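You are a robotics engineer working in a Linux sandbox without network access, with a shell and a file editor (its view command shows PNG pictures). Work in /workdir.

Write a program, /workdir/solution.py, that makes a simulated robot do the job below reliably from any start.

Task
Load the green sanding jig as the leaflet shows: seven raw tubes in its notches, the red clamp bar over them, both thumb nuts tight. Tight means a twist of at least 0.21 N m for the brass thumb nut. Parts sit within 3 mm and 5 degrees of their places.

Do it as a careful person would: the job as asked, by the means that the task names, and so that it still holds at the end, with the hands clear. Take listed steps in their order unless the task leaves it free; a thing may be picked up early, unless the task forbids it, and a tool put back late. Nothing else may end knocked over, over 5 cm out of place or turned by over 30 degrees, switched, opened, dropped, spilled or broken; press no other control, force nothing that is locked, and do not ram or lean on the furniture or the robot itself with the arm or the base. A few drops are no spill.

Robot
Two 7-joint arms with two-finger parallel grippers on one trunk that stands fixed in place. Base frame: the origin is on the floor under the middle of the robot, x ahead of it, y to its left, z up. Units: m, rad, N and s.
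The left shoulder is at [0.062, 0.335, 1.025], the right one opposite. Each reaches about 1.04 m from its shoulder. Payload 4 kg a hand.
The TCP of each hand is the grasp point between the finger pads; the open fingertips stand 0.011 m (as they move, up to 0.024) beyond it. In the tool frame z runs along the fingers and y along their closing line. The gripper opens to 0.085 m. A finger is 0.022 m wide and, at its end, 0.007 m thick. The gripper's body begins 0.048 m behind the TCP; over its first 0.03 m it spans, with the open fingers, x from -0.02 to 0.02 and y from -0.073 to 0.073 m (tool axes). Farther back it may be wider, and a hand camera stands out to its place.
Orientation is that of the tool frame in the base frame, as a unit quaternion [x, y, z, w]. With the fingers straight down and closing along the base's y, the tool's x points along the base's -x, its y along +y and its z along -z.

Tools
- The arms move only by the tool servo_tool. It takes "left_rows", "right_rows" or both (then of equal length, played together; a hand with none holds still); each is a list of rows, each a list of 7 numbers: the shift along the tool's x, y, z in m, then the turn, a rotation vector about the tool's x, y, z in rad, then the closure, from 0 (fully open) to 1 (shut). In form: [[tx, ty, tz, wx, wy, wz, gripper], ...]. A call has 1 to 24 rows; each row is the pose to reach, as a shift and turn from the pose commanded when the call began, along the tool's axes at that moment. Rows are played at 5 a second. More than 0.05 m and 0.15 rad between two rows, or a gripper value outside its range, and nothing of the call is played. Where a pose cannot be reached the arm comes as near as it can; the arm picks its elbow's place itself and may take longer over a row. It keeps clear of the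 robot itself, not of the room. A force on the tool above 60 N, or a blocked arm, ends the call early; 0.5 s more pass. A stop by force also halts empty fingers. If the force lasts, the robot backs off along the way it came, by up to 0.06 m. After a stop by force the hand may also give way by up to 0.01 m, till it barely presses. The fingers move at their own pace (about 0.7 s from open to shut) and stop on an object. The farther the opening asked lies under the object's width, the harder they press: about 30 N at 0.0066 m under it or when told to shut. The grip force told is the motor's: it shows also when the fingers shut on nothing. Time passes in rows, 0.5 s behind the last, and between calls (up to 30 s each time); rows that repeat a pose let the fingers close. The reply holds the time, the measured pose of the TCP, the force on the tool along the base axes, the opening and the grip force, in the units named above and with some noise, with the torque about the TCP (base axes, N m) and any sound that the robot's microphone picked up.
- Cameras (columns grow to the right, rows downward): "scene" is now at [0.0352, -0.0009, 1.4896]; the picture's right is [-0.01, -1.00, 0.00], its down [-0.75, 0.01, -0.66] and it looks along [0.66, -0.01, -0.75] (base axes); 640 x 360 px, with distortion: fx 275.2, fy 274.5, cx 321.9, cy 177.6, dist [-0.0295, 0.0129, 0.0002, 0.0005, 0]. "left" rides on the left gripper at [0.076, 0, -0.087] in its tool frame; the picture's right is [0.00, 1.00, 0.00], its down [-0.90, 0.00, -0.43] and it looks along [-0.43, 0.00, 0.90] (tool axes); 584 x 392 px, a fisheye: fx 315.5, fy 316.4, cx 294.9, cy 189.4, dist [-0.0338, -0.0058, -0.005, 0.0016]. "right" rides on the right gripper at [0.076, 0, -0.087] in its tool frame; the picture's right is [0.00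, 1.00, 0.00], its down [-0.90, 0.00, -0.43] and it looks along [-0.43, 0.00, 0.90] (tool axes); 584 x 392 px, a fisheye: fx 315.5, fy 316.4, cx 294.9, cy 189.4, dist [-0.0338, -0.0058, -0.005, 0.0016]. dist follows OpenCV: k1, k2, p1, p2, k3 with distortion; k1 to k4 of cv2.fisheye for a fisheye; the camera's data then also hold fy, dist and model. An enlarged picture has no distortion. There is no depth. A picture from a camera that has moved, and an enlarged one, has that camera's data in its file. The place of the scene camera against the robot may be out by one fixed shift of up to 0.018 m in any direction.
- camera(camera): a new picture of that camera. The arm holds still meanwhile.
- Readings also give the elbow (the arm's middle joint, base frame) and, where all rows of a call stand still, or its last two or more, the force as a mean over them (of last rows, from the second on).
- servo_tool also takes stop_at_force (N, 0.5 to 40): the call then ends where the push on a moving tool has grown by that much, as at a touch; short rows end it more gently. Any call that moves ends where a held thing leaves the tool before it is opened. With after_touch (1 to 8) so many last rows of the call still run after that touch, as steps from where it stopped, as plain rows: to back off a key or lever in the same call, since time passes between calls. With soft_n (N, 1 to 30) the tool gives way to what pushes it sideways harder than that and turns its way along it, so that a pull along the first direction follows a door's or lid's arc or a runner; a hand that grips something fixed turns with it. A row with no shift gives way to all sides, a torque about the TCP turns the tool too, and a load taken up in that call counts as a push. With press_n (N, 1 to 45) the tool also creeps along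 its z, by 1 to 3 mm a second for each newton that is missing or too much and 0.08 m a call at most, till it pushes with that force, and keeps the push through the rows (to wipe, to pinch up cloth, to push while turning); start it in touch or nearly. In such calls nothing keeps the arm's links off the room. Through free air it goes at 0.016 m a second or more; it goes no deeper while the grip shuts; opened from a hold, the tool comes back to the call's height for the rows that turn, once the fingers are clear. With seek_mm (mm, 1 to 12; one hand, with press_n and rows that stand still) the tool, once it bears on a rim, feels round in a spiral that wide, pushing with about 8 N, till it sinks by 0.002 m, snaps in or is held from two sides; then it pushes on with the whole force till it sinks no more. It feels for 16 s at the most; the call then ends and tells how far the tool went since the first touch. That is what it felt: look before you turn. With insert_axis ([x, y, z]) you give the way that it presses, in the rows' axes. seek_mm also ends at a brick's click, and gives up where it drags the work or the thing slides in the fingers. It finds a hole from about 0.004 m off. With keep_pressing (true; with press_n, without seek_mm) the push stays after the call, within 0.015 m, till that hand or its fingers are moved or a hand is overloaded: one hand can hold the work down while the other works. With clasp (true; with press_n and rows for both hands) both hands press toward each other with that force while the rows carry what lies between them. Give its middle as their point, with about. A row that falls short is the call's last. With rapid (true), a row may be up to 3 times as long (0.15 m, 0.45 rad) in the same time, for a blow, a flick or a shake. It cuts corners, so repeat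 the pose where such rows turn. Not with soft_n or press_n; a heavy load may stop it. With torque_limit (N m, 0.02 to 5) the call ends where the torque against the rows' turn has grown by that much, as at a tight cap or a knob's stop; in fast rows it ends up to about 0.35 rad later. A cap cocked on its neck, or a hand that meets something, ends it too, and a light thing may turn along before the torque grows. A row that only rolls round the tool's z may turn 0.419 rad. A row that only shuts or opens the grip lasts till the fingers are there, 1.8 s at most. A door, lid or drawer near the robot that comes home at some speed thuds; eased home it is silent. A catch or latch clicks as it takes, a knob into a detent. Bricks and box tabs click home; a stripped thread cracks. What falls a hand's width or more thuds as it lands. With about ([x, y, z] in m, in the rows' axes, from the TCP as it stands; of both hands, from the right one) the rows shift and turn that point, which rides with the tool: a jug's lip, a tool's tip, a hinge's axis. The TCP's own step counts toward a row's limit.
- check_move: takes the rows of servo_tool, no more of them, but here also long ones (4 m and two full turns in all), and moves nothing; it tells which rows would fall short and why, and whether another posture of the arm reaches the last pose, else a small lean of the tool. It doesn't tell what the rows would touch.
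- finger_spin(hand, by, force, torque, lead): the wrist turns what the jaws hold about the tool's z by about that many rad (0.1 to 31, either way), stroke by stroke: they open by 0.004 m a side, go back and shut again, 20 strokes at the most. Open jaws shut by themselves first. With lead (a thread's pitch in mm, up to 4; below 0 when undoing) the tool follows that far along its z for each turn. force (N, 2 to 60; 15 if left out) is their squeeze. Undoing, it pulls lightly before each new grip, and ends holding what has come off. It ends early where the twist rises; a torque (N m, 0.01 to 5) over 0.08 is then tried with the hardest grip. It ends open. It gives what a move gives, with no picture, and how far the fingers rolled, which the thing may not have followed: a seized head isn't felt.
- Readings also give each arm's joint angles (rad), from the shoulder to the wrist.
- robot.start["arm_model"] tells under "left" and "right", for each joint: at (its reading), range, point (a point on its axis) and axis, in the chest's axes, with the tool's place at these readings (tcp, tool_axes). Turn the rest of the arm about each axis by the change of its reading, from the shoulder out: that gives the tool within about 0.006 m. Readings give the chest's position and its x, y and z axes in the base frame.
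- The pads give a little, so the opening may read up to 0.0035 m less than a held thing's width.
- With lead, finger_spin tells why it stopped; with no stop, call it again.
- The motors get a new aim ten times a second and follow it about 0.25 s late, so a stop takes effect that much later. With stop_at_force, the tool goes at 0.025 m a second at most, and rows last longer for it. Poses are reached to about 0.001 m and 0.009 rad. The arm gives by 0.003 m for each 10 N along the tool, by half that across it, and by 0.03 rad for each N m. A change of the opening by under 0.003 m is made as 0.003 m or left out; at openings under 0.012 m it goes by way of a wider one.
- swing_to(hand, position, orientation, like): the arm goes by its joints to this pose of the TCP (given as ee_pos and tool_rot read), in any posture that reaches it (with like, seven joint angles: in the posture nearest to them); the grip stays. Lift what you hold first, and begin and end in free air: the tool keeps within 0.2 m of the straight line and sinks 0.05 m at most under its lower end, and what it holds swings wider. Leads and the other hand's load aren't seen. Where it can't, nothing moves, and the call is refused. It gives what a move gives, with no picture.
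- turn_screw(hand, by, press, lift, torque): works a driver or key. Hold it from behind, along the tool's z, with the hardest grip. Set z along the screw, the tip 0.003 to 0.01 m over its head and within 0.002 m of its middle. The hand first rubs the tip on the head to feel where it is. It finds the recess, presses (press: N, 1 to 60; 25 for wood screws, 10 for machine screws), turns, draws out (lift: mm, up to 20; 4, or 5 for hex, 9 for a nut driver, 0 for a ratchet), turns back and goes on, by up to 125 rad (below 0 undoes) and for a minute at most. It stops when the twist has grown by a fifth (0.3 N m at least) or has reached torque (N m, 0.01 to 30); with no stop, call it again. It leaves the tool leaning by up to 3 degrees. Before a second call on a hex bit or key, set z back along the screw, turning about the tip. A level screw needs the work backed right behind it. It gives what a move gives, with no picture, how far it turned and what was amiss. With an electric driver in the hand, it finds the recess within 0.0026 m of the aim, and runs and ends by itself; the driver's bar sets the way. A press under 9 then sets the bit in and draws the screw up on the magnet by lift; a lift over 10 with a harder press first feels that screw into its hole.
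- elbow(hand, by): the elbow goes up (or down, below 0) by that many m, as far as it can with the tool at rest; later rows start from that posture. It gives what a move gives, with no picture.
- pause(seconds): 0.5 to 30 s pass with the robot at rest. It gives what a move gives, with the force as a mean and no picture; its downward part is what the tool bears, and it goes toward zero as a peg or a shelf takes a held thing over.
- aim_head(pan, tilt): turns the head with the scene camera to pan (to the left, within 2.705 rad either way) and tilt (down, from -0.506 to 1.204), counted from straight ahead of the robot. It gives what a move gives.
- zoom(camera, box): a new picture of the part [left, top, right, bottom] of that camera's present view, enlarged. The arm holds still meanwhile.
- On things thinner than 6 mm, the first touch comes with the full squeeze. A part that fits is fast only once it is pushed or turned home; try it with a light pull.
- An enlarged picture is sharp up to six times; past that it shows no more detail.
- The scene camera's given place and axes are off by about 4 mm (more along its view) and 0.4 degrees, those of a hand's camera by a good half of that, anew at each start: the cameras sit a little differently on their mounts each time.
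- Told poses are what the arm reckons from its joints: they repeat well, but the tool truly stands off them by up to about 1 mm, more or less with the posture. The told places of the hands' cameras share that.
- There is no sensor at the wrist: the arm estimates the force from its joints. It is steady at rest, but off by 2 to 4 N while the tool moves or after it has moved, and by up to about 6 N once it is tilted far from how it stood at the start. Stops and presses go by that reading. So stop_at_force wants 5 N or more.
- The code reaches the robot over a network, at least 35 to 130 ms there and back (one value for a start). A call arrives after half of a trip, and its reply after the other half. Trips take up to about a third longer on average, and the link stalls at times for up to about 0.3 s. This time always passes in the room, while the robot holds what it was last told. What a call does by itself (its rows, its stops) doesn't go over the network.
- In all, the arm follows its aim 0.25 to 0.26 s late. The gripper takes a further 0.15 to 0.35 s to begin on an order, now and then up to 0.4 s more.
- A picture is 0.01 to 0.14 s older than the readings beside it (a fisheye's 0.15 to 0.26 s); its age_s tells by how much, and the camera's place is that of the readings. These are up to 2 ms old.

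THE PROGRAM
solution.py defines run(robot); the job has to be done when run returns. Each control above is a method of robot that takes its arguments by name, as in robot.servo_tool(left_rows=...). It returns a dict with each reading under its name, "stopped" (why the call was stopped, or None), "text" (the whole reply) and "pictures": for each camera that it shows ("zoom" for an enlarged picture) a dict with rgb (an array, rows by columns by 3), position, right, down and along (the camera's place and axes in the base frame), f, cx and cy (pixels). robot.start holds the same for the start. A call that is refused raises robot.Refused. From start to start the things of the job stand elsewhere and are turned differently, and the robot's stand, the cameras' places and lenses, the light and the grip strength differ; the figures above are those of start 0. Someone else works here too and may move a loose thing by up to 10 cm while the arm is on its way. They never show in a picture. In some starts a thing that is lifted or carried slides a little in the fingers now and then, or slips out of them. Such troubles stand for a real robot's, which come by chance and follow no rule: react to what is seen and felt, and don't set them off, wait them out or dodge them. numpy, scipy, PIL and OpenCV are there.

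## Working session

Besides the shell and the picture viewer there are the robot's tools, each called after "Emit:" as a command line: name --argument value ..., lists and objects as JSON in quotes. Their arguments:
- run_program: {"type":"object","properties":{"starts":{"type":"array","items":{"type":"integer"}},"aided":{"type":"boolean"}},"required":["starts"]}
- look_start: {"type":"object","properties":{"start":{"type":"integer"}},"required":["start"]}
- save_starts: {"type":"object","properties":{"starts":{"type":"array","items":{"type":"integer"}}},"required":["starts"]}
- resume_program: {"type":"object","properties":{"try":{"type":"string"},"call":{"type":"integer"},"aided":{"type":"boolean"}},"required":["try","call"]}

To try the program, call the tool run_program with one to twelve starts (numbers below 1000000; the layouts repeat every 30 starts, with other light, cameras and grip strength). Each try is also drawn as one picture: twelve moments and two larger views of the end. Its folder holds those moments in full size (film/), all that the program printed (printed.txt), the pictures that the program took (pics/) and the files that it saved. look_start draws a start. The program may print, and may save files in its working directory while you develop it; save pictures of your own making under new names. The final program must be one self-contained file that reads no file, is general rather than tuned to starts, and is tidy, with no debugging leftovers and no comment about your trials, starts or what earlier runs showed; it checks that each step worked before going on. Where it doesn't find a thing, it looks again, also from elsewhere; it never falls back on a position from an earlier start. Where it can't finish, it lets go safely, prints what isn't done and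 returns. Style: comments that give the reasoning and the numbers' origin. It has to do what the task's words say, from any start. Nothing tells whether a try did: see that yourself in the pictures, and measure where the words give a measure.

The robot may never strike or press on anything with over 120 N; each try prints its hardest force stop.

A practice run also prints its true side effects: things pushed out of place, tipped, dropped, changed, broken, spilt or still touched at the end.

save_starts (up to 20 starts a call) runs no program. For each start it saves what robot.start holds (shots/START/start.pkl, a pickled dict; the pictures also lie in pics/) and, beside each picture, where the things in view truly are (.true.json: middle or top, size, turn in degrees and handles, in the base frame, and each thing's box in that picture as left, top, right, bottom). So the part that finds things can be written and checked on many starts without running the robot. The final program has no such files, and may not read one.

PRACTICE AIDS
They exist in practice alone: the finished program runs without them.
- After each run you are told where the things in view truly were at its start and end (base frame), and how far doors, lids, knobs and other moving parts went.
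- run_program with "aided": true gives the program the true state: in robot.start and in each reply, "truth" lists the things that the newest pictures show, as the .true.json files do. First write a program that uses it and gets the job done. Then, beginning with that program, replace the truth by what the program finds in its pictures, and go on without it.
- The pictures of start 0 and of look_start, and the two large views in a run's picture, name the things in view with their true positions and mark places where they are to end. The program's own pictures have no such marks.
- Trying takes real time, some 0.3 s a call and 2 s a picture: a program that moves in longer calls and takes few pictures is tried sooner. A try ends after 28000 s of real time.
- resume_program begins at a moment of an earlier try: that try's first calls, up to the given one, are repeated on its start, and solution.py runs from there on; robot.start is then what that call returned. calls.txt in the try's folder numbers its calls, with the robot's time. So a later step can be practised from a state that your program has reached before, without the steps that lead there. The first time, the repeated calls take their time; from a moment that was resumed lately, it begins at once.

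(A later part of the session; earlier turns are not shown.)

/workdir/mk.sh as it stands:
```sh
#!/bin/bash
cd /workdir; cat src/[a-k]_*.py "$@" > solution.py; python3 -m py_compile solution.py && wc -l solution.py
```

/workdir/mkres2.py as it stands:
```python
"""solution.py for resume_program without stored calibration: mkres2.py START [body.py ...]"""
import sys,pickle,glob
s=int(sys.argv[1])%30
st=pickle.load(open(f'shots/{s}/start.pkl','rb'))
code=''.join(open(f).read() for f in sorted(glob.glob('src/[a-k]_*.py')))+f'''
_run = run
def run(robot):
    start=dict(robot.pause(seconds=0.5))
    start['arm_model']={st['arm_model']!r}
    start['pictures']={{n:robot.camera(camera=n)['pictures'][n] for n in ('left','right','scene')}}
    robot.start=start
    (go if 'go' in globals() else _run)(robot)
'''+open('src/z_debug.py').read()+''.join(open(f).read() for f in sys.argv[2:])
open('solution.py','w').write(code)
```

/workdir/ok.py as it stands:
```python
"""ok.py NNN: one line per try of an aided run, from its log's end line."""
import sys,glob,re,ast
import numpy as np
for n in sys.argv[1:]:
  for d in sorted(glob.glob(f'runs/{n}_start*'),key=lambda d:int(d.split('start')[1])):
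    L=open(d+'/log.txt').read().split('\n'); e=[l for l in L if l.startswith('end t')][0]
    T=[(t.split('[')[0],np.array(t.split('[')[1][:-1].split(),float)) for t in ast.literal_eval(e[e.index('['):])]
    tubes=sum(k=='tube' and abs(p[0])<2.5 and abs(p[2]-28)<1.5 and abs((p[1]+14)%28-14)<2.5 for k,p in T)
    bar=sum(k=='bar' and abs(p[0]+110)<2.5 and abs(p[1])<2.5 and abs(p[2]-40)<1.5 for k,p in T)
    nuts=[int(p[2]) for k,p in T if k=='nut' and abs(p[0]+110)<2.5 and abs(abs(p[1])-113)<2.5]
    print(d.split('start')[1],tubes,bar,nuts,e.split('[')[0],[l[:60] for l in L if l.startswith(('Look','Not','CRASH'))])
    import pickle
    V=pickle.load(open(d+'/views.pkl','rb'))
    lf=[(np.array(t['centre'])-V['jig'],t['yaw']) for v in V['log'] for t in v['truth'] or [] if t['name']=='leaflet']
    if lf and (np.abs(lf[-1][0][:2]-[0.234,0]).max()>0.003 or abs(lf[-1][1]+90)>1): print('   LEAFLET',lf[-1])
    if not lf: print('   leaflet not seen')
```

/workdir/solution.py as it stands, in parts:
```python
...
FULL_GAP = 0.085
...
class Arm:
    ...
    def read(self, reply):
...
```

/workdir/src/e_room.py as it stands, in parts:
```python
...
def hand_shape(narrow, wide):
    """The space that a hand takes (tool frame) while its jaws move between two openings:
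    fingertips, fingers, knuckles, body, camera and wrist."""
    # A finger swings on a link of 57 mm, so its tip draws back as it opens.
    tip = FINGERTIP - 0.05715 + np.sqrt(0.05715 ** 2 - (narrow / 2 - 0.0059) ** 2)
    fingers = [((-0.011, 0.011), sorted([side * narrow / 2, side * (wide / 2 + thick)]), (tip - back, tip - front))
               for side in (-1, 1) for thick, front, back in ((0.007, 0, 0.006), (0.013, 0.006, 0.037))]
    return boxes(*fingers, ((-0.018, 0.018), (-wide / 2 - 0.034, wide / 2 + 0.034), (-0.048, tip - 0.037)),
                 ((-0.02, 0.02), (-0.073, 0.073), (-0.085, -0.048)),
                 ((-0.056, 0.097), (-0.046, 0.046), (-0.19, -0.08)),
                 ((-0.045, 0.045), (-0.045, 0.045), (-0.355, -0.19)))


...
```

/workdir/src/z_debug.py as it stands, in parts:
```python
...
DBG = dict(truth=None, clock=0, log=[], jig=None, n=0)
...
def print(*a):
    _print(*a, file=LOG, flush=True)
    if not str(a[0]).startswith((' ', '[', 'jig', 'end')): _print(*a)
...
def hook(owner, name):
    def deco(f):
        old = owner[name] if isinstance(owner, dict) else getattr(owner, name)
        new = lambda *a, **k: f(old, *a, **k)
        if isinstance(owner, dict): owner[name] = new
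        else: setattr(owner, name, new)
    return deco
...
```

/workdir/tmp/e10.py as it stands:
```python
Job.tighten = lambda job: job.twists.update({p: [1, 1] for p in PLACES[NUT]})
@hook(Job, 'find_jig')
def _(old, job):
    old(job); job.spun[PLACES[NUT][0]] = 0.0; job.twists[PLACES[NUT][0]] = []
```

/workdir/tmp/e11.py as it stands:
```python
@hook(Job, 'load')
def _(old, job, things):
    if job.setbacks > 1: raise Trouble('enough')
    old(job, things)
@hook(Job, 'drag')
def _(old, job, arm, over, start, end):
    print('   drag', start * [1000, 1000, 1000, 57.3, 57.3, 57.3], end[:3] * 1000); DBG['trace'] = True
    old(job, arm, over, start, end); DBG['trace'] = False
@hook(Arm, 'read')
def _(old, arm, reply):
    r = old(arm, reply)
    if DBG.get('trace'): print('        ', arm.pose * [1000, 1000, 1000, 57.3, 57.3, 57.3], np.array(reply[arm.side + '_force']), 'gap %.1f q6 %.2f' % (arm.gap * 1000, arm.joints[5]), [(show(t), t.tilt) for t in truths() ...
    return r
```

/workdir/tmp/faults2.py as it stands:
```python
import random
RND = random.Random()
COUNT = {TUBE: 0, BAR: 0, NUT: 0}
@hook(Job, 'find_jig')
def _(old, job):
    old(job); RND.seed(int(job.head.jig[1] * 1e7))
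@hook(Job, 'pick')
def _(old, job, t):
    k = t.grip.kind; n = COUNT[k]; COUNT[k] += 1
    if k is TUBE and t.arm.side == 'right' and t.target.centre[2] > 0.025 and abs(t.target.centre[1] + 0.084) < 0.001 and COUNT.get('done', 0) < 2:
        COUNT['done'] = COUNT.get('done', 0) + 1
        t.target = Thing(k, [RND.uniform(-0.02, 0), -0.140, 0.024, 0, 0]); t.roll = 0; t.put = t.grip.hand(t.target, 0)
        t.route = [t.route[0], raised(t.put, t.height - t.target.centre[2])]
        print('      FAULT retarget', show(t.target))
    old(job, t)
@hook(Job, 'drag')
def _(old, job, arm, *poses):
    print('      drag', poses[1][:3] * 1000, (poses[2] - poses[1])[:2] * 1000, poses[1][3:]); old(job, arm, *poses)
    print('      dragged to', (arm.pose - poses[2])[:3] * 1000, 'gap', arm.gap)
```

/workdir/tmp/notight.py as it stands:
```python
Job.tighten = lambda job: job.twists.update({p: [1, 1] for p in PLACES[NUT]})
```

```bash
cd /workdir && python3 - <<'E'
import re
p='src/e_room.py'; s=open(p).read()
s=s.replace("""               for side in (-1, 1) for thick, front, back in ((0.007, 0, 0.006), (0.013, 0.006, 0.037))]
""","""               for side in (-1, 1) for thick, front, back in ((0.007, 0, 0.006), (0.013, 0.006, 0.037))]
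    links = 0.063 + 0.010 * wide / FULL_GAP    # they fold in by 10 mm as the jaws shut
""")
s=s.replace("((-0.02, 0.02), (-0.073, 0.073), (-0.085, -0.048)),","((-0.02, 0.02), (-links, links), (-0.085, -0.048)),")
open(p,'w').write(s)
E
python3 mkres2.py 473 tmp/e10.py tmp/e11.py && python3 -m py_compile solution.py && echo ok
```

```text
ok
```

Emit:
resume_program --try "053_start473" --call 290 --aided true

```text
start 473: the program ran to its end; ended at 760 s after 88 calls; force stops 0; side effects: none; picture: runs/057_start473/film.png
truly, at the start (base frame, m): raw tube middle [0.672, -0.375, 0.762], turned -1.0 degrees; raw tube middle [0.672, -0.344, 0.762], turned -1.0 degrees; raw tube middle [0.673, -0.313, 0.762], turned -1.0 degrees; raw tube middle [0.674, -0.282, 0.762], turned -1.0 degrees; raw tube middle [0.674, -0.251, 0.762], turned -1.0 degrees; raw tube middle [0.77, -0.017, 0.756], turned -91.0 degrees; raw tube middle [0.635, 0.069, 0.757], turned 120.0 degrees; red clamp bar middle [0.637, 0.172, 0.746], turned -4.0 degrees; brass thumb nut middle [0.662, 0.263, 0.748], turned 133.0 degrees; brass thumb nut middle [0.837, 0.239, 0.748], turned -22.0 degrees; long wooden cradle middle [0.674, -0.282, 0.751], turned -1.0 degrees; leaflet middle [0.919, -0.022, 0.885], turned -90.0 degrees
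truly, at the end (base frame, m): raw tube middle [0.685, -0.106, 0.768], turned 0.0 degrees; raw tube middle [0.685, -0.078, 0.768], turned 0.0 degrees; raw tube middle [0.685, -0.05, 0.768], turned 0.0 degrees; raw tube middle [0.684, -0.022, 0.768], turned 0.0 degrees; raw tube middle [0.685, 0.006, 0.768], turned 0.0 degrees; raw tube middle [0.686, 0.062, 0.768], turned -180.0 degrees; raw tube middle [0.685, 0.034, 0.768], turned 0.0 degrees; red clamp bar middle [0.575, -0.021, 0.781], turned -90.0 degrees; brass thumb nut middle [0.575, 0.091, 0.802], turned 112.0 degrees; brass thumb nut middle [0.575, -0.135, 0.802], turned -92.0 degrees; long wooden cradle middle [0.674, -0.283, 0.751], turned -1.0 degrees
Done: the jig is loaded and both nuts are tight.
```

```bash
cd /workdir && cut -c1-260 runs/057_start473/log.txt | tail -60
```

```text
jig [685. -22. 740.] [11.8  7.2  8.8] [ 1.2  0.2 -0.4] [-0.6  0.3  1.7] t 654 0.68 0.58 0.59
[44] t 654 survey ctttttttbnn seated [0.8 2.  0.6 2.6 1.  1.  1.1 1.7 1.4] moved []
   nutx [-1.4 -0. ] False
   located nut[216.4 274.4   8.    0.    0. ] err [-3.6 -0.6 -0. ] h0 t0 -> ('[-0.9  0.4 -0. ] h0 t0', 'sup 0.79', 'p0')
   drag [ 215.4  276.4   43.  -112.5  -25.8   22.9] [165.4 276.4  43. ]
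         [-81.2 220.1 155.6 -41.4  -6.1   8.4] [-0.2 -1.2 -0.1] gap 0.0 q6 1.23 [('nut[220. 275.   8. -21.   0.]', 0)] 
         [ 187.1  288.1  115.5 -112.5  -25.8   23.3] [ 0.8 -2.3  0.6] gap 0.0 q6 0.93 [('nut[220. 275.   8. -21.   0.]', 0)] 
         [ 216.1  276.1   51.1 -112.5  -25.8   23.3] [ 0.3 -1.8  0.1] gap 0.0 q6 0.94 [('nut[220. 275.   8. -21.   0.]', 0)] 
         [ 215.   276.1   47.3 -112.5  -25.8   23.3] [ 0.8 -2.1 -0.1] gap 0.0 q6 0.93 [('nut[220. 275.   8. -21.   0.]', 0)] 
         [ 215.4  276.4   45.7 -112.4  -25.6   22.7] [ 0.7 -1.2  0.4] gap 0.0 q6 0.95 [('nut[220. 275.   8. -21.   0.]', 0)] 
         [ 215.5  276.    43.2 -112.4  -25.6   22.7] [ 1.1 -1.1  0.7] gap 0.0 q6 0.94 [('nut[220. 275.   8. -21.   0.]', 0)] 
         [ 215.5  276.3   41.4 -112.4  -25.6   22.7] [ 0.4 -1.2  1.3] gap 0.0 q6 0.94 [('nut[220. 275.   8. -21.   0.]', 0)] 
         [ 215.7  276.3   41.4 -112.3  -25.6   22.8] [-0.4 -1.3  3.5] gap 0.0 q6 0.94 [('nut[220. 275.   8. -22.   0.]', 0)] 
         [ 215.6  276.5   40.2 -112.9  -26.3   23.3] [-0.7 -1.7  5.1] gap 0.0 q6 0.91 [('nut[222. 275.   8. -23.   0.]', 0)] 
      [59] MOVED nut[222. 275.   8. -23.   0.] -> nut[175. 275.   8. -25.   0.] hand 33 -> 62
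         [ 167.   276.7   39.9 -113.   -26.3   23.3] [ 2.6 -1.9  4.8] gap 0.0 q6 0.76 [('nut[175. 275.   8. -25.   0.]', 0)] 
      [61] MOVED nut[173. 276.   8. -25.   0.] -> nut[169. 277.   8. -25.   0.] hand 34 -> 110
[66] t 711 survey cbnnttttttt seated [1.8 1.4 0.  0.  0.  0.  0.  0.  0. ] moved ['nut[169. 277.   8. -25.   0.]']
   nutx [-1.4 -0. ] False
   located nut[166.  276.2   8.    0.    0. ] err [-3.  -0.8 -0. ] h0 t0 -> ('[-0.5  0.  -0. ] h0 t0', 'sup 0.81', 'p0')
   [71] left along 0 tilt 0.45 beyond 21.5 open 40 h 23 roll 0.0 -> nut[-110. -113.   62.  -45.    0.] roll 0.0 via 3
   [79] carried gap 28.0 expected-true [-1. -1.  0.] h0 t0
   put expected-true [ 0.  0. -0.] h0 t0
[86] t 758 survey cbnnttttttt seated [1.3 1.4 1.5 0.  0.  0.  0.  0.  0.  0. ] moved ['nut[-110. -113.   62.  -92.    0.]']
   nutx [-1.4  0. ] False
   nutx [-1.4  0.5] False
[88] t 758 survey cbnnttttttt seated [1.3 1.4 1.5 0.  0.  0.  0.  0.  0.  0. ] moved []
   nutx [-1.4 -0. ] False
   nutx [-1.4  0.5] False
Done: the jig is loaded and both nuts are tight.
end t 758 real 147 ['tube[  0. -84.  28.   0.   0.]', 'tube[  0. -56.  28.   0.   0.]', 'tube[  0. -28.  28.   0.   0.]', 'tube[-1.  0. 28.  0.  0.]', 'tube[ 0. 28. 28.  0.  0.]', 'tube[   1.   84.   28. -180.    0.]', 'tube[ 0. 56. 28.  0.  0.]', 'bar[-110.  
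```

```bash
cd /workdir && cat > tmp/dragtrace.py <<'E'
@hook(Job, 'drag')
def _(old, job, arm, over, start, end):
    DBG['trace'] = True
    old(job, arm, over, start, end); DBG['trace'] = False
@hook(Arm, 'read')
def _(old, arm, reply):
    r = old(arm, reply)
    if DBG.get('trace'): print('        TR', arm.pose * [1000, 1000, 1000, 57.3, 57.3, 57.3], np.array(reply[arm.side + '_force']), (reply['stopped'] or '')[:200])
    return r
E
./mk.sh src/z_debug.py tmp/notight.py tmp/faults2.py tmp/dragtrace.py
```

```text
1643 solution.py
```

Emit:
run_program --starts '[480,481,482,483,484,485,486,487,488,489,475,476]' --aided true

```text
start 480: the program ran to its end; ended at 690 s after 358 calls; force stops 0; side effects: none; picture: runs/058_start480/film.png
truly, at the start (base frame, m): raw tube middle [0.706, -0.374, 0.762], turned -2.0 degrees; raw tube middle [0.707, -0.343, 0.762], turned -2.0 degrees; raw tube middle [0.709, -0.312, 0.762], turned -2.0 degrees; raw tube middle [0.71, -0.281, 0.762], turned -2.0 degrees; raw tube middle [0.711, -0.25, 0.762], turned -2.0 degrees; raw tube middle [0.712, -0.219, 0.762], turned -2.0 degrees; raw tube middle [0.714, -0.188, 0.762], turned -2.0 degrees; red clamp bar middle [0.755, 0.157, 0.746], turned 2.0 degrees; brass thumb nut middle [0.584, 0.228, 0.748], turned -80.0 degrees; brass thumb nut middle [0.708, 0.257, 0.748], turned -104.0 degrees; long wooden cradle middle [0.71, -0.281, 0.751], turned -2.0 degrees
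truly, at the end (base frame, m): raw tube middle [0.735, -0.106, 0.768], turned 0.0 degrees; raw tube middle [0.734, -0.078, 0.768], turned 0.0 degrees; raw tube middle [0.735, -0.05, 0.768], turned 0.0 degrees; raw tube middle [0.735, -0.022, 0.768], turned 0.0 degrees; raw tube middle [0.736, 0.007, 0.768], turned 0.0 degrees; raw tube middle [0.736, 0.035, 0.768], turned 0.0 degrees; raw tube middle [0.734, 0.062, 0.768], turned 0.0 degrees; red clamp bar middle [0.626, -0.022, 0.78], turned -90.0 degrees; brass thumb nut middle [0.625, 0.091, 0.802], turned -80.0 degrees; brass thumb nut middle [0.625, -0.135, 0.802], turned -149.0 degrees; long wooden cradle middle [0.71, -0.282, 0.751], turned -2.0 degrees
Done: the jig is loaded and both nuts are tight.

start 481: the program ran to its end; ended at 717 s after 361 calls; force stops 0; side effects: none; picture: runs/058_start481/film.png
truly, at the start (base frame, m): raw tube middle [0.661, -0.327, 0.762], turned -3.0 degrees; raw tube middle [0.663, -0.296, 0.762], turned -3.0 degrees; raw tube middle [0.664, -0.265, 0.762], turned -3.0 degrees; raw tube middle [0.665, -0.234, 0.762], turned -3.0 degrees; raw tube middle [0.61, 0.1, 0.758], turned -96.0 degrees; raw tube middle [0.668, -0.172, 0.762], turned -3.0 degrees; raw tube middle [0.669, -0.141, 0.762], turned -3.0 degrees; red clamp bar middle [0.66, 0.195, 0.746], turned -179.0 degrees; brass thumb nut middle [0.593, 0.355, 0.748], turned 20.0 degrees; brass thumb nut middle [0.528, 0.277, 0.748], turned 109.0 degrees; long wooden cradle middle [0.665, -0.234, 0.751], turned -3.0 degrees
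truly, at the end (base frame, m): raw tube middle [0.685, -0.056, 0.768], turned 0.0 degrees; raw tube middle [0.685, -0.027, 0.768], turned 0.0 degrees; raw tube middle [0.684, 0.001, 0.768], turned 0.0 degrees; raw tube middle [0.684, 0.028, 0.768], turned 0.0 degrees; raw tube middle [0.686, 0.112, 0.768], turned 0.0 degrees; raw tube middle [0.684, 0.056, 0.768], turned 0.0 degrees; raw tube middle [0.685, 0.084, 0.768], turned 0.0 degrees; red clamp bar middle [0.576, 0.028, 0.78], turned 90.0 degrees; brass thumb nut middle [0.575, -0.085, 0.802], turned 153.0 degrees; brass thumb nut middle [0.575, 0.141, 0.802], turned 86.0 degrees; long wooden cradle middle [0.665, -0.234, 0.751], turned -3.0 degrees
Done: the jig is loaded and both nuts are tight.

start 482: the program ran to its end; ended at 728 s after 358 calls; force stops 0; side effects: none; picture: runs/058_start482/film.png
truly, at the start (base frame, m): raw tube middle [0.618, -0.334, 0.762], turned 0.0 degrees; raw tube middle [0.618, -0.303, 0.762], turned 0.0 degrees; raw tube middle [0.618, -0.272, 0.762], turned 0.0 degrees; raw tube middle [0.618, -0.241, 0.762], turned 0.0 degrees; raw tube middle [0.618, -0.21, 0.762], turned 0.0 degrees; raw tube middle [0.618, -0.179, 0.762], turned 0.0 degrees; raw tube middle [0.618, -0.148, 0.762], turned 0.0 degrees; red clamp bar middle [0.674, 0.223, 0.746], turned -7.0 degrees; brass thumb nut middle [0.804, 0.304, 0.748], turned 6.0 degrees; brass thumb nut middle [0.712, 0.298, 0.748], turned 115.0 degrees; long wooden cradle middle [0.618, -0.241, 0.751], turned 0.0 degrees
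truly, at the end (base frame, m): raw tube middle [0.685, -0.056, 0.768], turned 0.0 degrees; raw tube middle [0.685, -0.028, 0.768], turned 0.0 degrees; raw tube middle [0.685, 0.001, 0.768], turned 0.0 degrees; raw tube middle [0.685, 0.028, 0.768], turned 0.0 degrees; raw tube middle [0.685, 0.057, 0.768], turned 0.0 degrees; raw tube middle [0.685, 0.085, 0.768], turned 0.0 degrees; raw tube middle [0.685, 0.113, 0.768], turned 0.0 degrees; red clamp bar middle [0.575, 0.028, 0.78], turned -90.0 degrees; brass thumb nut middle [0.575, -0.085, 0.802], turned -39.0 degrees; brass thumb nut middle [0.575, 0.141, 0.802], turned 92.0 degrees; long wooden cradle middle [0.618, -0.241, 0.751], turned 0.0 degrees
Done: the jig is loaded and both nuts are tight.

start 483: the program ran to its end; ended at 849 s after 416 calls; force stops 0; side effects: none; picture: runs/058_start483/film.png
truly, at the start (base frame, m): raw tube middle [0.66, -0.375, 0.762], turned -3.0 degrees; raw tube middle [0.662, -0.344, 0.762], turned -3.0 degrees; raw tube middle [0.664, -0.313, 0.762], turned -3.0 degrees; raw tube middle [0.665, -0.282, 0.762], turned -3.0 degrees; raw tube middle [0.667, -0.251, 0.762], turned -3.0 degrees; raw tube middle [0.669, -0.22, 0.762], turned -3.0 degrees; raw tube middle [0.73, 0.053, 0.757], turned -106.0 degrees; red clamp bar middle [0.676, 0.169, 0.746], turned -1.0 degrees; brass thumb nut middle [0.608, 0.25, 0.748], turned 18.0 degrees; brass thumb nut middle [0.772, 0.242, 0.748], turned -157.0 degrees; long wooden cradle middle [0.665, -0.282, 0.751], turned -3.0 degrees
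truly, at the end (base frame, m): raw tube middle [0.686, -0.106, 0.768], turned 0.0 degrees; raw tube middle [0.684, -0.078, 0.768], turned 0.0 degrees; raw tube middle [0.685, -0.05, 0.768], turned 0.0 degrees; raw tube middle [0.686, -0.021, 0.768], turned 0.0 degrees; raw tube middle [0.685, 0.007, 0.768], turned 0.0 degrees; raw tube middle [0.686, 0.034, 0.768], turned 0.0 degrees; raw tube middle [0.684, 0.062, 0.768], turned 0.0 degrees; red clamp bar middle [0.575, -0.022, 0.78], turned -90.0 degrees; brass thumb nut middle [0.575, 0.091, 0.802], turned -5.0 degrees; brass thumb nut middle [0.575, -0.135, 0.802], turned -66.0 degrees; long wooden cradle middle [0.665, -0.283, 0.751], turned -3.0 degrees
Looking again: stopped in row 12 (left hand): the held thing left the tool
Done: the jig is loaded and both nuts are tight.

start 484: the program ran to its end; ended at 690 s after 355 calls; force stops 0; side effects: none; picture: runs/058_start484/film.png
truly, at the start (base frame, m): raw tube middle [0.674, -0.325, 0.762], turned -2.0 degrees; raw tube middle [0.674, -0.294, 0.762], turned -2.0 degrees; raw tube middle [0.675, -0.263, 0.762], turned -2.0 degrees; raw tube middle [0.676, -0.232, 0.762], turned -2.0 degrees; raw tube middle [0.677, -0.201, 0.762], turned -2.0 degrees; raw tube middle [0.678, -0.17, 0.762], turned -2.0 degrees; raw tube middle [0.678, -0.139, 0.762], turned -2.0 degrees; red clamp bar middle [0.75, 0.342, 0.746], turned 3.0 degrees; brass thumb nut middle [0.683, 0.253, 0.748], turned 118.0 degrees; brass thumb nut middle [0.799, 0.226, 0.748], turned 114.0 degrees; leaflet middle [0.919, 0.028, 0.885], turned -90.0 degrees
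truly, at the end (base frame, m): raw tube middle [0.685, -0.056, 0.768], turned 0.0 degrees; raw tube middle [0.685, -0.028, 0.768], turned 0.0 degrees; raw tube middle [0.685, 0.0, 0.768], turned 0.0 degrees; raw tube middle [0.684, 0.029, 0.768], turned 0.0 degrees; raw tube middle [0.684, 0.056, 0.768], turned 0.0 degrees; raw tube middle [0.685, 0.084, 0.768], turned 0.0 degrees; raw tube middle [0.685, 0.113, 0.768], turned 0.0 degrees; red clamp bar middle [0.575, 0.027, 0.78], turned -90.0 degrees; brass thumb nut middle [0.575, 0.141, 0.802], turned 90.0 degrees; brass thumb nut middle [0.575, -0.085, 0.802], turned 66.0 degrees; long wooden cradle middle [0.676, -0.232, 0.751], turned -2.0 degrees
Done: the jig is loaded and both nuts are tight.

start 485: the program ran to its end; ended at 704 s after 355 calls; force stops 0; side effects: none; picture: runs/058_start485/film.png
truly, at the start (base frame, m): raw tube middle [0.677, -0.373, 0.762], turned -2.0 degrees; raw tube middle [0.678, -0.342, 0.762], turned -2.0 degrees; raw tube middle [0.679, -0.311, 0.762], turned -2.0 degrees; raw tube middle [0.68, -0.28, 0.762], turned -2.0 degrees; raw tube middle [0.681, -0.249, 0.762], turned -2.0 degrees; raw tube middle [0.682, -0.218, 0.762], turned -2.0 degrees; raw tube middle [0.683, -0.187, 0.762], turned -2.0 degrees; red clamp bar middle [0.645, 0.151, 0.746], turned -3.0 degrees; brass thumb nut middle [0.756, 0.234, 0.748], turned 6.0 degrees; brass thumb nut middle [0.547, 0.23, 0.748], turned -175.0 degrees; long wooden cradle middle [0.68, -0.28, 0.751], turned -2.0 degrees
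truly, at the end (base frame, m): raw tube middle [0.685, -0.106, 0.768], turned 0.0 degrees; raw tube middle [0.685, -0.078, 0.768], turned 0.0 degrees; raw tube middle [0.685, -0.049, 0.768], turned 0.0 degrees; raw tube middle [0.685, -0.022, 0.768], turned 0.0 degrees; raw tube middle [0.685, 0.006, 0.768], turned 0.0 degrees; raw tube middle [0.685, 0.034, 0.768], turned 0.0 degrees; raw tube middle [0.686, 0.062, 0.768], turned 0.0 degrees; red clamp bar middle [0.575, -0.023, 0.78], turned -90.0 degrees; brass thumb nut middle [0.575, -0.135, 0.802], turned -62.0 degrees; brass thumb nut middle [0.575, 0.091, 0.802], turned -175.0 degrees; long wooden cradle middle [0.677, -0.285, 0.751], turned -6.0 degrees
Done: the jig is loaded and both nuts are tight.

start 486: the program ran to its end; ended at 738 s after 359 calls; force stops 0; side effects: none; picture: runs/058_start486/film.png
truly, at the start (base frame, m): raw tube middle [0.685, -0.323, 0.762], turned 0.0 degrees; raw tube middle [0.685, -0.292, 0.762], turned 0.0 degrees; raw tube middle [0.685, -0.261, 0.762], turned 0.0 degrees; raw tube middle [0.685, -0.23, 0.762], turned 0.0 degrees; raw tube middle [0.712, -0.356, 0.746], turned 178.0 degrees; raw tube middle [0.685, -0.168, 0.762], turned 0.0 degrees; raw tube middle [0.634, 0.07, 0.759], turned -103.0 degrees; red clamp bar middle [0.614, 0.227, 0.746], turned 27.0 degrees; brass thumb nut middle [0.785, 0.244, 0.748], turned -134.0 degrees; brass thumb nut middle [0.578, 0.331, 0.748], turned 83.0 degrees; long wooden cradle middle [0.685, -0.23, 0.751], turned 0.0 degrees
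truly, at the end (base frame, m): raw tube middle [0.684, -0.028, 0.768], turned 0.0 degrees; raw tube middle [0.685, 0.001, 0.768], turned 0.0 degrees; raw tube middle [0.685, 0.028, 0.768], turned 0.0 degrees; raw tube middle [0.684, 0.056, 0.768], turned 0.0 degrees; raw tube middle [0.685, -0.056, 0.768], turned 180.0 degrees; raw tube middle [0.685, 0.084, 0.768], turned 0.0 degrees; raw tube middle [0.685, 0.112, 0.768], turned 0.0 degrees; red clamp bar middle [0.575, 0.028, 0.78], turned -90.0 degrees; brass thumb nut middle [0.575, 0.141, 0.802], turned -158.0 degrees; brass thumb nut middle [0.575, -0.085, 0.802], turned -53.0 degrees; long wooden cradle middle [0.685, -0.23, 0.751], turned 0.0 degrees
Done: the jig is loaded and both nuts are tight.

start 487: the program ran to its end; ended at 747 s after 359 calls; force stops 0; side effects: none; picture: runs/058_start487/film.png
truly, at the start (base frame, m): raw tube middle [0.671, -0.372, 0.762], turned -2.0 degrees; raw tube middle [0.672, -0.341, 0.762], turned -2.0 degrees; raw tube middle [0.674, -0.31, 0.762], turned -2.0 degrees; raw tube middle [0.675, -0.279, 0.762], turned -2.0 degrees; raw tube middle [0.676, -0.248, 0.762], turned -2.0 degrees; raw tube middle [0.677, -0.217, 0.762], turned -2.0 degrees; raw tube middle [0.678, -0.186, 0.762], turned -2.0 degrees; red clamp bar middle [0.701, 0.18, 0.746], turned 4.0 degrees; brass thumb nut middle [0.635, 0.29, 0.748], turned 102.0 degrees; brass thumb nut middle [0.53, 0.249, 0.748], turned -154.0 degrees; long wooden cradle middle [0.675, -0.279, 0.751], turned -2.0 degrees; leaflet middle [0.919, -0.022, 0.885], turned -90.0 degrees
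truly, at the end (base frame, m): raw tube middle [0.685, -0.106, 0.768], turned 0.0 degrees; raw tube middle [0.686, -0.077, 0.768], turned 0.0 degrees; raw tube middle [0.685, -0.049, 0.768], turned 0.0 degrees; raw tube middle [0.685, -0.021, 0.768], turned 0.0 degrees; raw tube middle [0.685, 0.006, 0.768], turned 0.0 degrees; raw tube middle [0.686, 0.034, 0.768], turned 0.0 degrees; raw tube middle [0.685, 0.063, 0.768], turned 0.0 degrees; red clamp bar middle [0.575, -0.022, 0.78], turned -90.0 degrees; brass thumb nut middle [0.575, -0.135, 0.802], turned -30.0 degrees; brass thumb nut middle [0.575, 0.091, 0.802], turned -176.0 degrees; long wooden cradle middle [0.675, -0.281, 0.751], turned -2.0 degrees
Done: the jig is loaded and both nuts are tight.

start 488: the program ran to its end; ended at 697 s after 355 calls; force stops 0; side effects: none; picture: runs/058_start488/film.png
truly, at the start (base frame, m): raw tube middle [0.685, -0.273, 0.762], turned 0.0 degrees; raw tube middle [0.685, -0.242, 0.762], turned 0.0 degrees; raw tube middle [0.685, -0.211, 0.762], turned 0.0 degrees; raw tube middle [0.685, -0.18, 0.762], turned 0.0 degrees; raw tube middle [0.685, -0.149, 0.762], turned 0.0 degrees; raw tube middle [0.685, -0.118, 0.762], turned 0.0 degrees; raw tube middle [0.685, -0.087, 0.762], turned 0.0 degrees; red clamp bar middle [0.67, 0.25, 0.746], turned -1.0 degrees; brass thumb nut middle [0.613, 0.325, 0.748], turned 67.0 degrees; brass thumb nut middle [0.704, 0.325, 0.748], turned -91.0 degrees; long wooden cradle middle [0.685, -0.18, 0.751], turned 0.0 degrees
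truly, at the end (base frame, m): raw tube middle [0.685, -0.006, 0.768], turned 0.0 degrees; raw tube middle [0.685, 0.023, 0.768], turned 0.0 degrees; raw tube middle [0.684, 0.051, 0.768], turned 0.0 degrees; raw tube middle [0.685, 0.078, 0.768], turned 0.0 degrees; raw tube middle [0.685, 0.106, 0.768], turned 0.0 degrees; raw tube middle [0.684, 0.135, 0.768], turned 0.0 degrees; raw tube middle [0.685, 0.162, 0.768], turned 0.0 degrees; red clamp bar middle [0.575, 0.079, 0.78], turned -90.0 degrees; brass thumb nut middle [0.575, 0.191, 0.802], turned 46.0 degrees; brass thumb nut middle [0.575, -0.035, 0.802], turned -136.0 degrees; long wooden cradle middle [0.685, -0.179, 0.751], turned 0.0 degrees
Done: the jig is loaded and both nuts are tight.

start 489: the program ran to its end; ended at 710 s after 358 calls; force stops 0; side effects: none; picture: runs/058_start489/film.png
truly, at the start (base frame, m): raw tube middle [0.675, -0.271, 0.762], turned -1.0 degrees; raw tube middle [0.676, -0.24, 0.762], turned -1.0 degrees; raw tube middle [0.677, -0.209, 0.762], turned -1.0 degrees; raw tube middle [0.72, 0.132, 0.757], turned 62.0 degrees; raw tube middle [0.678, -0.147, 0.762], turned -1.0 degrees; raw tube middle [0.679, -0.116, 0.762], turned -1.0 degrees; raw tube middle [0.679, -0.085, 0.762], turned -1.0 degrees; red clamp bar middle [0.675, 0.258, 0.746], turned -2.0 degrees; brass thumb nut middle [0.644, 0.351, 0.748], turned -169.0 degrees; brass thumb nut middle [0.788, 0.321, 0.748], turned -68.0 degrees; long wooden cradle middle [0.677, -0.178, 0.751], turned -1.0 degrees
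truly, at the end (base frame, m): raw tube middle [0.686, -0.006, 0.768], turned 0.0 degrees; raw tube middle [0.685, 0.023, 0.768], turned 0.0 degrees; raw tube middle [0.685, 0.05, 0.768], turned 0.0 degrees; raw tube middle [0.684, 0.162, 0.768], turned 0.0 degrees; raw tube middle [0.685, 0.079, 0.768], turned 0.0 degrees; raw tube middle [0.684, 0.107, 0.768], turned 0.0 degrees; raw tube middle [0.685, 0.135, 0.768], turned 0.0 degrees; red clamp bar middle [0.575, 0.077, 0.781], turned -90.0 degrees; brass thumb nut middle [0.575, 0.191, 0.802], turned 170.0 degrees; brass thumb nut middle [0.575, -0.035, 0.802], turned -116.0 degrees; long wooden cradle middle [0.678, -0.179, 0.751], turned -1.0 degrees
Done: the jig is loaded and both nuts are tight.

start 475: the program ran to its end; ended at 712 s after 356 calls; force stops 0; side effects: none; picture: runs/058_start475/film.png
truly, at the start (base frame, m): raw tube middle [0.666, -0.371, 0.762], turned 0.0 degrees; raw tube middle [0.666, -0.34, 0.762], turned 0.0 degrees; raw tube middle [0.666, -0.309, 0.762], turned 0.0 degrees; raw tube middle [0.666, -0.278, 0.762], turned 0.0 degrees; raw tube middle [0.666, -0.247, 0.762], turned 0.0 degrees; raw tube middle [0.665, -0.216, 0.762], turned 0.0 degrees; raw tube middle [0.727, 0.056, 0.757], turned -71.0 degrees; red clamp bar middle [0.694, 0.153, 0.746], turned -5.0 degrees; brass thumb nut middle [0.62, 0.271, 0.748], turned 71.0 degrees; brass thumb nut middle [0.753, 0.218, 0.748], turned -95.0 degrees; long wooden cradle middle [0.666, -0.278, 0.751], turned 0.0 degrees
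truly, at the end (base frame, m): raw tube middle [0.685, -0.106, 0.768], turned 0.0 degrees; raw tube middle [0.685, -0.078, 0.768], turned 0.0 degrees; raw tube middle [0.686, -0.049, 0.768], turned 0.0 degrees; raw tube middle [0.685, -0.022, 0.768], turned 0.0 degrees; raw tube middle [0.685, 0.007, 0.768], turned 0.0 degrees; raw tube middle [0.684, 0.034, 0.768], turned 0.0 degrees; raw tube middle [0.685, 0.062, 0.768], turned 0.0 degrees; red clamp bar middle [0.576, -0.022, 0.78], turned -90.0 degrees; brass thumb nut middle [0.575, 0.091, 0.802], turned 72.0 degrees; brass thumb nut middle [0.575, -0.135, 0.802], turned -141.0 degrees; long wooden cradle middle [0.666, -0.278, 0.751], turned 0.0 degrees
Done: the jig is loaded and both nuts are tight.

start 476: the program ran to its end; ended at 739 s after 375 calls; force stops 0; side effects: none; picture: runs/058_start476/film.png
truly, at the start (base frame, m): raw tube middle [0.708, -0.231, 0.762], turned -4.0 degrees; raw tube middle [0.711, -0.2, 0.762], turned -4.0 degrees; raw tube middle [0.713, -0.169, 0.762], turned -4.0 degrees; raw tube middle [0.715, -0.138, 0.762], turned -4.0 degrees; raw tube middle [0.718, -0.107, 0.762], turned -4.0 degrees; raw tube middle [0.643, 0.242, 0.756], turned -56.0 degrees; raw tube middle [0.722, -0.045, 0.762], turned -4.0 degrees; red clamp bar middle [0.721, 0.341, 0.746], turned -2.0 degrees; brass thumb nut middle [0.78, 0.404, 0.748], turned -61.0 degrees; brass thumb nut middle [0.663, 0.422, 0.748], turned -29.0 degrees; long wooden cradle middle [0.715, -0.138, 0.751], turned -4.0 degrees
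truly, at the end (base frame, m): raw tube middle [0.735, 0.044, 0.768], turned 0.0 degrees; raw tube middle [0.734, 0.072, 0.768], turned 0.0 degrees; raw tube middle [0.735, 0.1, 0.768], turned 0.0 degrees; raw tube middle [0.736, 0.128, 0.768], turned 0.0 degrees; raw tube middle [0.736, 0.156, 0.768], turned 0.0 degrees; raw tube middle [0.736, 0.212, 0.768], turned 0.0 degrees; raw tube middle [0.736, 0.184, 0.768], turned 0.0 degrees; red clamp bar middle [0.625, 0.128, 0.78], turned -90.0 degrees; brass thumb nut middle [0.625, 0.241, 0.802], turned -65.0 degrees; brass thumb nut middle [0.625, 0.015, 0.802], turned -36.0 degrees
Looking again: the fingers do not hold the nut
Done: the jig is loaded and both nuts are tight.
```

```bash
cd /workdir && python3 ok.py 058; grep -c FAULT runs/058_*/log.txt; grep -h -E "drag|TR" runs/058_*/log.txt | cut -c1-200 | head -60
```

```text
475 7 1 [62, 62] end t 710 real 621  []
476 7 1 [62, 62] end t 738 real 674  ['Looking again: the fingers do not hold the nut']
480 7 1 [62, 62] end t 688 real 636  []
481 7 1 [62, 62] end t 715 real 635  []
482 7 1 [62, 62] end t 726 real 696  []
483 7 1 [62, 62] end t 847 real 775  ['Looking again: stopped in row 12 (left hand): the held thing']
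484 7 1 [62, 62] end t 688 real 649  []
485 7 1 [62, 62] end t 702 real 669  []
486 7 1 [62, 62] end t 736 real 690  []
487 7 1 [62, 62] end t 745 real 659  []
488 7 1 [62, 62] end t 695 real 595  []
489 7 1 [62, 62] end t 709 real 646  []
runs/058_start475/log.txt:2
runs/058_start476/log.txt:2
runs/058_start480/log.txt:2
runs/058_start481/log.txt:2
runs/058_start482/log.txt:2
runs/058_start483/log.txt:2
runs/058_start484/log.txt:2
runs/058_start485/log.txt:2
runs/058_start486/log.txt:2
runs/058_start487/log.txt:2
runs/058_start488/log.txt:2
runs/058_start489/log.txt:2
      drag [  -3.  -140.6   36.7] [-50.    0.2] [-0.  0.  0.]
        TR [  -2.5 -140.8  114.9    0.    -0.    -0.1] [ 0.5  1.5 -0.7] 
        TR [  -2.9 -141.    44.7    0.    -0.    -0.1] [ 1.4 -0.5 -0.6] 
        TR [  -2.6 -140.7   40.8   -0.4    0.    -0.1] [-0.4 -0.3 -2.7] 
        TR [  -2.9 -140.9   38.8   -0.4    0.    -0.1] [-0.8  0.7 -2.1] 
        TR [  -3.1 -140.8   36.8   -0.4    0.    -0.1] [ 0.7  0.3 -1.9] 
        TR [  -2.5 -139.7   36.3   -0.4    0.1   -0.1] [1.  0.6 0.6] 
        TR [  -2.5 -139.9   36.2   -0.3    0.2    0. ] [1.5 0.5 3.5] 
        TR [ -50.8 -140.4   36.1    0.     0.1    0.1] [2.5 0.2 4.8] 
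      dragged to [ 2.2 -0.  -0.6] gap 0.0
      drag [ -12.5 -139.5   39.1] [-50.    0.3] [-0.   0.5  0. ]
        TR [-217.2  147.9  173.3    0.     7.8   -0.1] [ 0.4 -0.7  0. ] 
        TR [ -12.6 -139.8  115.7   -0.3   25.8    0.1] [-1.7  0.6  0.5] 
        TR [ -12.4 -139.5   47.2   -0.3   25.8    0.1] [-0.7  0.4 -0.4] 
        TR [ -11.9 -139.8   43.2   -0.3   25.8    0.1] [-1.2  0.9 -0.3] 
        TR [ -12.  -139.5   40.9   -0.3   25.8    0.1] [-1.2  1.6  0.4] 
        TR [ -12.1 -139.5   39.1   -0.3   25.8    0.1] [-1.7  1.1  0.5] 
        TR [ -12.2 -139.6   38.9   -0.3   25.9    0.1] [-0.5  1.5  3. ] 
        TR [ -12.2 -140.8   38.8   -0.8   26.1   -0.2] [-2.2  2.5  5.6] 
        TR [ -61.  -139.1   38.8   -0.4   25.9   -0.4] [0.7 0.5 6.5] 
      dragged to [ 1.4  0.1 -0.3] gap 0.0
      drag [ -11.6 -140.8   38.1] [-50.   -0.2] [0.  0.1 0. ]
        TR [ -11.3 -141.   114.1    0.2    8.5   -0.3] [0.7 0.1 2.3] 
        TR [ -11.3 -140.9   45.7    0.1    8.5   -0.2] [1.1 0.3 2.3] 
        TR [ -11.1 -140.9   42.     0.1    8.5   -0.1] [1.1 0.8 0.7] 
        TR [ -11.5 -141.1   40.1    0.3    8.5    0.4] [-0.3 -0.3  1.8] 
        TR [ -11.2 -141.2   37.8    0.3    8.5    0.4] [3.  0.3 3.8] 
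        TR [ -12.3 -140.9   37.     0.3    8.5   -0.1] [ 1.7 -0.6  5.3] 
        TR [ -11.3 -140.4   36.9    0.3    8.6   -0.1] [ 2.1 -3.2  5.9] 
        TR [ -10.8 -140.2   36.9    0.3    8.8    0.1] [ 0.2 -2.3  9.4] 
        TR [ -59.2 -141.1   36.9    0.3    9.1    0.2] [ 1.  -0.6  9.8] 
      dragged to [ 2.4 -0.1 -1.2] gap 0.0
      drag [  -1.  -140.7   38.9] [-50.   -0.2] [0.  0.3 0. ]
        TR [-218.1  151.3  174.3   -0.2    6.5   -0.2] [0.3 0.2 1.8] 
        TR [  -0.2 -140.   115.     0.2   17.     0.1] [-0.8  0.8  2. ] 
        TR [   0.2 -140.    46.8    0.2   17.1    0.1] [ 0.2 -0.8  1.2] 
        TR [  -0.  -140.2   42.7    0.2   17.1    0.1] [-0.4 -0.2  2.5] 
        TR [  -1.  -141.1   40.8    0.2   17.     0.1] [-0.2  2.1  1. ] 
        TR [  -1.2 -140.9   38.7    0.2   17.     0.1] [0.5 0.8 1.5] 
        TR [  -0.8 -140.6   37.2    0.2   17.6    0.1] [-0.1  2.   1.7] 
        TR [  -0.6 -140.8   36.8    0.2   17.6    0.1] [0.5 2.1 3.6] 
        TR [  -0.2 -141.    36.8    0.3   17.2   -0.6] [0.4 1.6 8.6] 
        TR [ -48.5 -141.5   36.9    0.2   17.8   -0.2] [1.6 1.  8.9] 
      dragged to [ 2.5 -0.6 -2. ] gap 0.0
      drag [  -3.3 -139.9   36.7] [-50.    0.2] [-0.  0.  0.]
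        TR [  -3.7 -139.9  114.7   -0.1   -0.1   -0.2] [0.2 0.4 0.8] 
        TR [  -3.6 -139.6   45.    -0.1    0.    -0.2] [-1.5 -1.5  2.1] 
        TR [  -3.2 -140.1   40.9   -0.1   -0.     0.3] [-0.8 -1.1  3.1] 
        TR [  -3.  -140.1   38.4   -0.1   -0.     0.3] [-0.7 -0.8  2.6] 
        TR [  -3.  -139.9   36.5   -0.1   -0.     0.3] [-0.9 -1.   2. ] 
        TR [  -2.7 -139.8   36.4   -0.7    0.1   -0.2] [-1.2 -1.   3.7] 
        TR [  -2.7 -140.    36.3   -0.3    0.2   -0.2] [-0.5 -1.6  5.5] 
        TR [  -2.6 -138.6   36.3   -0.3    0.3   -0.1] [-2.4 -1.8  9.5] 
        TR [ -49.9 -139.7   36.2   -0.4    0.5    0.2] [ 1.8 -0.9 10.5] 
      dragged to [ 3.4 -0.1 -0.5] gap 0.0
      drag [ -11.6 -139.4   38.7] [-50.    0.1] [-0.   0.6  0. ]
        TR [-218.1  147.6  173.7    0.     8.4    0.1] [-1.6  0.8 -1. ] 
        TR [ -12.  -139.5  115.2   -0.4   34.6   -0.1] [-0.6  1.4 -1.5] 
        TR [ -11.4 -139.4   47.2   -0.3   34.6   -0.2] [ 1.2  2.  -1.1] 
        TR [ -11.6 -139.1   42.6   -0.3   34.6   -0.2] [-0.7  1.5 -0.7] 
```

```bash
cd /workdir && rm -rf old/src_058 && cp -r src old/src_058 && ./mk.sh && awk 'length>120 {print FILENAME":"FNR": "length}' src/[a-k]_*.py; python3 -m pyflakes solution.py 2>&1 | head; cat src/z_debug.py | head -140
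```

```text
1486 solution.py
src/b_cam.py:119: 123
src/c_arm.py:161: 124
src/c_arm.py:168: 121
src/c_arm.py:208: 121
src/d_things.py:18: 121
src/d_things.py:20: 121
src/d_things.py:82: 122
src/d_things.py:172: 122
src/d_things.py:179: 123
src/d_things.py:190: 123
src/f_plan.py:80: 129
src/f_plan.py:81: 126
src/f_plan.py:97: 122
src/f_plan.py:190: 129
src/f_plan.py:212: 132
src/f_plan.py:213: 127
src/g_job.py:163: 122
python3.13: No module named pyflakes


# ===== dev only =====
import pickle, time
np.set_printoptions(suppress=True, linewidth=200, precision=1)
DBG = dict(truth=None, clock=0, log=[], jig=None, n=0)
KN = {'raw tube': TUBE, 'red clamp bar': BAR, 'brass thumb nut': NUT, 'long wooden cradle': CRADLE}
LOG = open('log.txt', 'w')
_print = print
def print(*a):
    _print(*a, file=LOG, flush=True)
    if not str(a[0]).startswith((' ', '[', 'jig', 'end')): _print(*a)
def watch(o):
    """Report things that move while not held, and slides in the hand."""
    if DBG['jig'] is None or 'left_ee_pos' not in o: return
    T = truths(); old = DBG.get('last')
    hands = {s: (np.array(o[s + '_ee_pos']) - DBG['jig'], Rotation.from_quat(o[s + '_tool_rot']), o[s + '_grasp_force'] > 10 and o[s + '_finger_gap'] > 0.005) for s in ('left', 'right')}
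    held = None
    for s, (p, R, grip) in hands.items():
        if grip and T:
            t = min([t for t in T if t.kind is not CRADLE], key=lambda t: np.linalg.norm(np.maximum(np.abs((p + R.apply([0, 0, 0.02]) - t.centre) @ t.axes) - t.kind.half, 0)))
            held = t; rel = np.r_[R.inv().apply(t.centre - p) * 1000, 0]
            was = DBG.get('rel')
            if was is not None and (np.abs(rel - was) > [1.9, 1.9, 1.9, 1.9]).any():
                print('      [%d] SLIDE %s %s -> %s z %.0f' % (DBG['n'], t.kind.name, was, rel, p[2] * 1000))
            DBG['rel'] = rel
    if held is None: DBG['rel'] = None
    if old and held is None and not old[2]:
        for t in T:
            c = [u for u in old[0] if u.kind is t.kind]
            if c and len(c) == len([u for u in T if u.kind is t.kind]) and min(t.distance(u) for u in c) > 0.003:
                u = max(c, key=lambda u: min(u.distance(v) for v in T if v.kind is t.kind))
                near = lambda H: min(np.linalg.norm(h[0] - u.centre) for h in H.values()) * 1000
                print('      [%d] MOVED %s -> %s hand %.0f -> %.0f' % (DBG['n'], show(u), show(t), near(old[1]), near(hands)))
    DBG['last'] = T, hands, held
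class Spy:
    def __init__(s, r): s.r = r; s.start = r.start; s.Refused = r.Refused
    def __getattr__(s, n):
        f = getattr(s.r, n)
        def g(**k):
            o = f(**k); DBG['n'] += 1
            if o.get('truth') is not None: DBG['truth'] = o['truth']
            DBG['clock'] = o.get('clock', DBG['clock'])
            watch(o)
            if n == 'finger_spin': print('      [%d] spin' % DBG['n'], o['fingers rolled'], o['stopped'])
            if o.get('stopped') and n != 'finger_spin': print('      [%d] stopped: %s' % (DBG['n'], o['stopped'][:75]))
            snd = [l for l in o['text'].split('\n') if 'sound' in l or 'heard' in l]
            if snd: print('      [%d]' % DBG['n'], snd)
            return o
        return g
def true_jig(job):
    j = job.head.jig
    return np.array([0.685 + 0.05 * round((j[0] - 0.685) / 0.05), 0.028 + 0.05 * round((j[1] - 0.028) / 0.05), 0.74])
def truths():
    out = []
    for t in DBG['truth'] or []:
        if t['name'] in KN:
            c = np.array(t['centre']) - DBG['jig']
            if c[1] < 0.4: out.append(Thing(KN[t['name']], [*c, np.radians(t['yaw']), 0])); out[-1].tilt = t['tilt']
    return out
def err(a):
    c = [t for t in truths() if t.kind is a.kind]
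    if not c: return 'no truth'
    b = min(c, key=lambda t: np.linalg.norm(t.centre - a.centre))
    return '%s h%.0f t%s' % ((a.centre - b.centre) * 1000, 0 if a.kind is NUT else wrap(a.heading - b.heading, np.pi) * 1000, b.tilt)
def show(t): return '%s%s' % (t.kind.name, t.pose * [1000, 1000, 1000, 57.3, 57.3])
def hook(owner, name):
    def deco(f):
        old = owner[name] if isinstance(owner, dict) else getattr(owner, name)
        new = lambda *a, **k: f(old, *a, **k)
        if isinstance(owner, dict): owner[name] = new
        else: setattr(owner, name, new)
    return deco
@hook(View, '__init__')
def _(old, self, camera, told, rgb, f, centre):
    old(self, camera, told, rgb, f, centre)
    DBG['log'].append(dict(n=DBG['n'], cam=camera.name, told=told, rgb=cv2.imencode('.png', np.array(rgb))[1], f=f, centre=centre, truth=DBG['truth'], setting=camera.setting.copy(), grey=camera.grey))
@hook(Job, 'find_jig')
def _(old, job):
    old(job); DBG['jig'] = true_jig(job)
    print('jig', DBG['jig'] * 1000, *[(c.jig - np.r_[DBG['jig'][:2], 0]) * 1000 for c in [job.head] + [a.eye for a in job.arms]], 't %.0f' % DBG['clock'], *DBG['cal'])
@hook(Job, 'survey')
def _(old, job):
    things = old(job); T = truths()
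    moved = [show(t) for t in T if DBG.get('T') and min([t.distance(o) for o in DBG['T'] if o.kind is t.kind] + [9]) > 0.003]
    DBG['T'] = T
    print('[%d] t %.0f survey %s seated %s moved %s' % (DBG['n'], DBG['clock'], ''.join(t.kind.name[0] for t in things),
          np.array([1000 * t.distance(job.seat_of(t)) for t in things if job.seat_of(t)]), moved))
    for t in things:
        if t.kind is NUT and job.seat_of(t): print('   nutx', (t.slid(t.views[0].eye, 0.062 if not job.spun[job.seat_of(t)] else NUT_SEAT).centre - job.seat_of(t).centre)[:2] * 1000, job.spun[job.seat_of(t)] > 0)
    return things
@hook(globals(), 'located')
def _(old, thing, views, *a):
    r = old(thing, views, *a)
    print('   located', show(thing), 'err', err(thing), '->', r and (err(r), 'sup %.2f' % getattr(r, 'support', 0), 'p%.0f' % (r.pitch * 1000)))
    return r
@hook(globals(), 'calibrate')
def _(old, camera, views):
    r = old(camera, views); DBG.setdefault('cal', []).append(round(r, 2)); return r
@hook(Thing, 'shows_an_end')
def _(old, t, view):
    r = old(t, view); steps = np.linspace(0.008, 0.022, 8)
    print('   end' if r else '   NOEND', t.kind.name, ' '.join('%.2f' % t.filling([view], way * (t.kind.half[0] + s * steps)).mean() for way in (1, -1) for s in (-1, 1)))
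    return r
@hook(Job, 'pick')
def _(old, job, t):
    g = t.grip
    print('   [%d] %s along %.0f tilt %.2f beyond %.1f open %.0f h %.0f roll %.1f -> %s roll %.1f via %d' % (DBG['n'], t.arm.side, g.along * 1000, g.tilt, g.beyond * 1000, t.opening * 1000, t.take[3] * 57.3, t.take[5], show(t.target), t.roll, len(t.route) - 2))
    old(job, t)
    c = t.target.at(*(t.target.centre + t.route[-1][:3] - t.put[:3]))
    print('   [%d] carried gap %.1f expected-true %s' % (DBG['n'], t.arm.gap * 1000, err(c)))
@hook(Job, 'put')
def _(old, job, t):
    old(job, t); print('   put expected-true', err(t.target))
@hook(Job, 'stroke')
def _(old, job, arm, place):
    r = old(job, arm, place)
    print('   [%d] stroke %s %.2f ' % (DBG['n'], arm.side, r), ' '.join('%s z%.0f y%.0f' % (t.kind.name, t.centre[2] * 1000, np.degrees(t.heading)) for t in sorted(truths(), key=lambda t: -t.centre[1]) if t.kind in (NUT, BAR)))
    return r
@hook(globals(), 'run')
def _(old, robot):
    t0 = time.time()
    try: old(Spy(robot))
    except Exception:
        import traceback; tb = traceback.format_exc(); _print(tb, file=LOG); _print('CRASH', tb.split('\n')[-2])
    finally:
        print('end t %.0f real %.0f' % (DBG['clock'], time.time() - t0), [show(t) for t in truths()] if DBG['jig'] is not None else '')
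        pickle.dump(dict(log=DBG['log'], jig=DBG['jig']), open('views.pkl', 'wb'))
```

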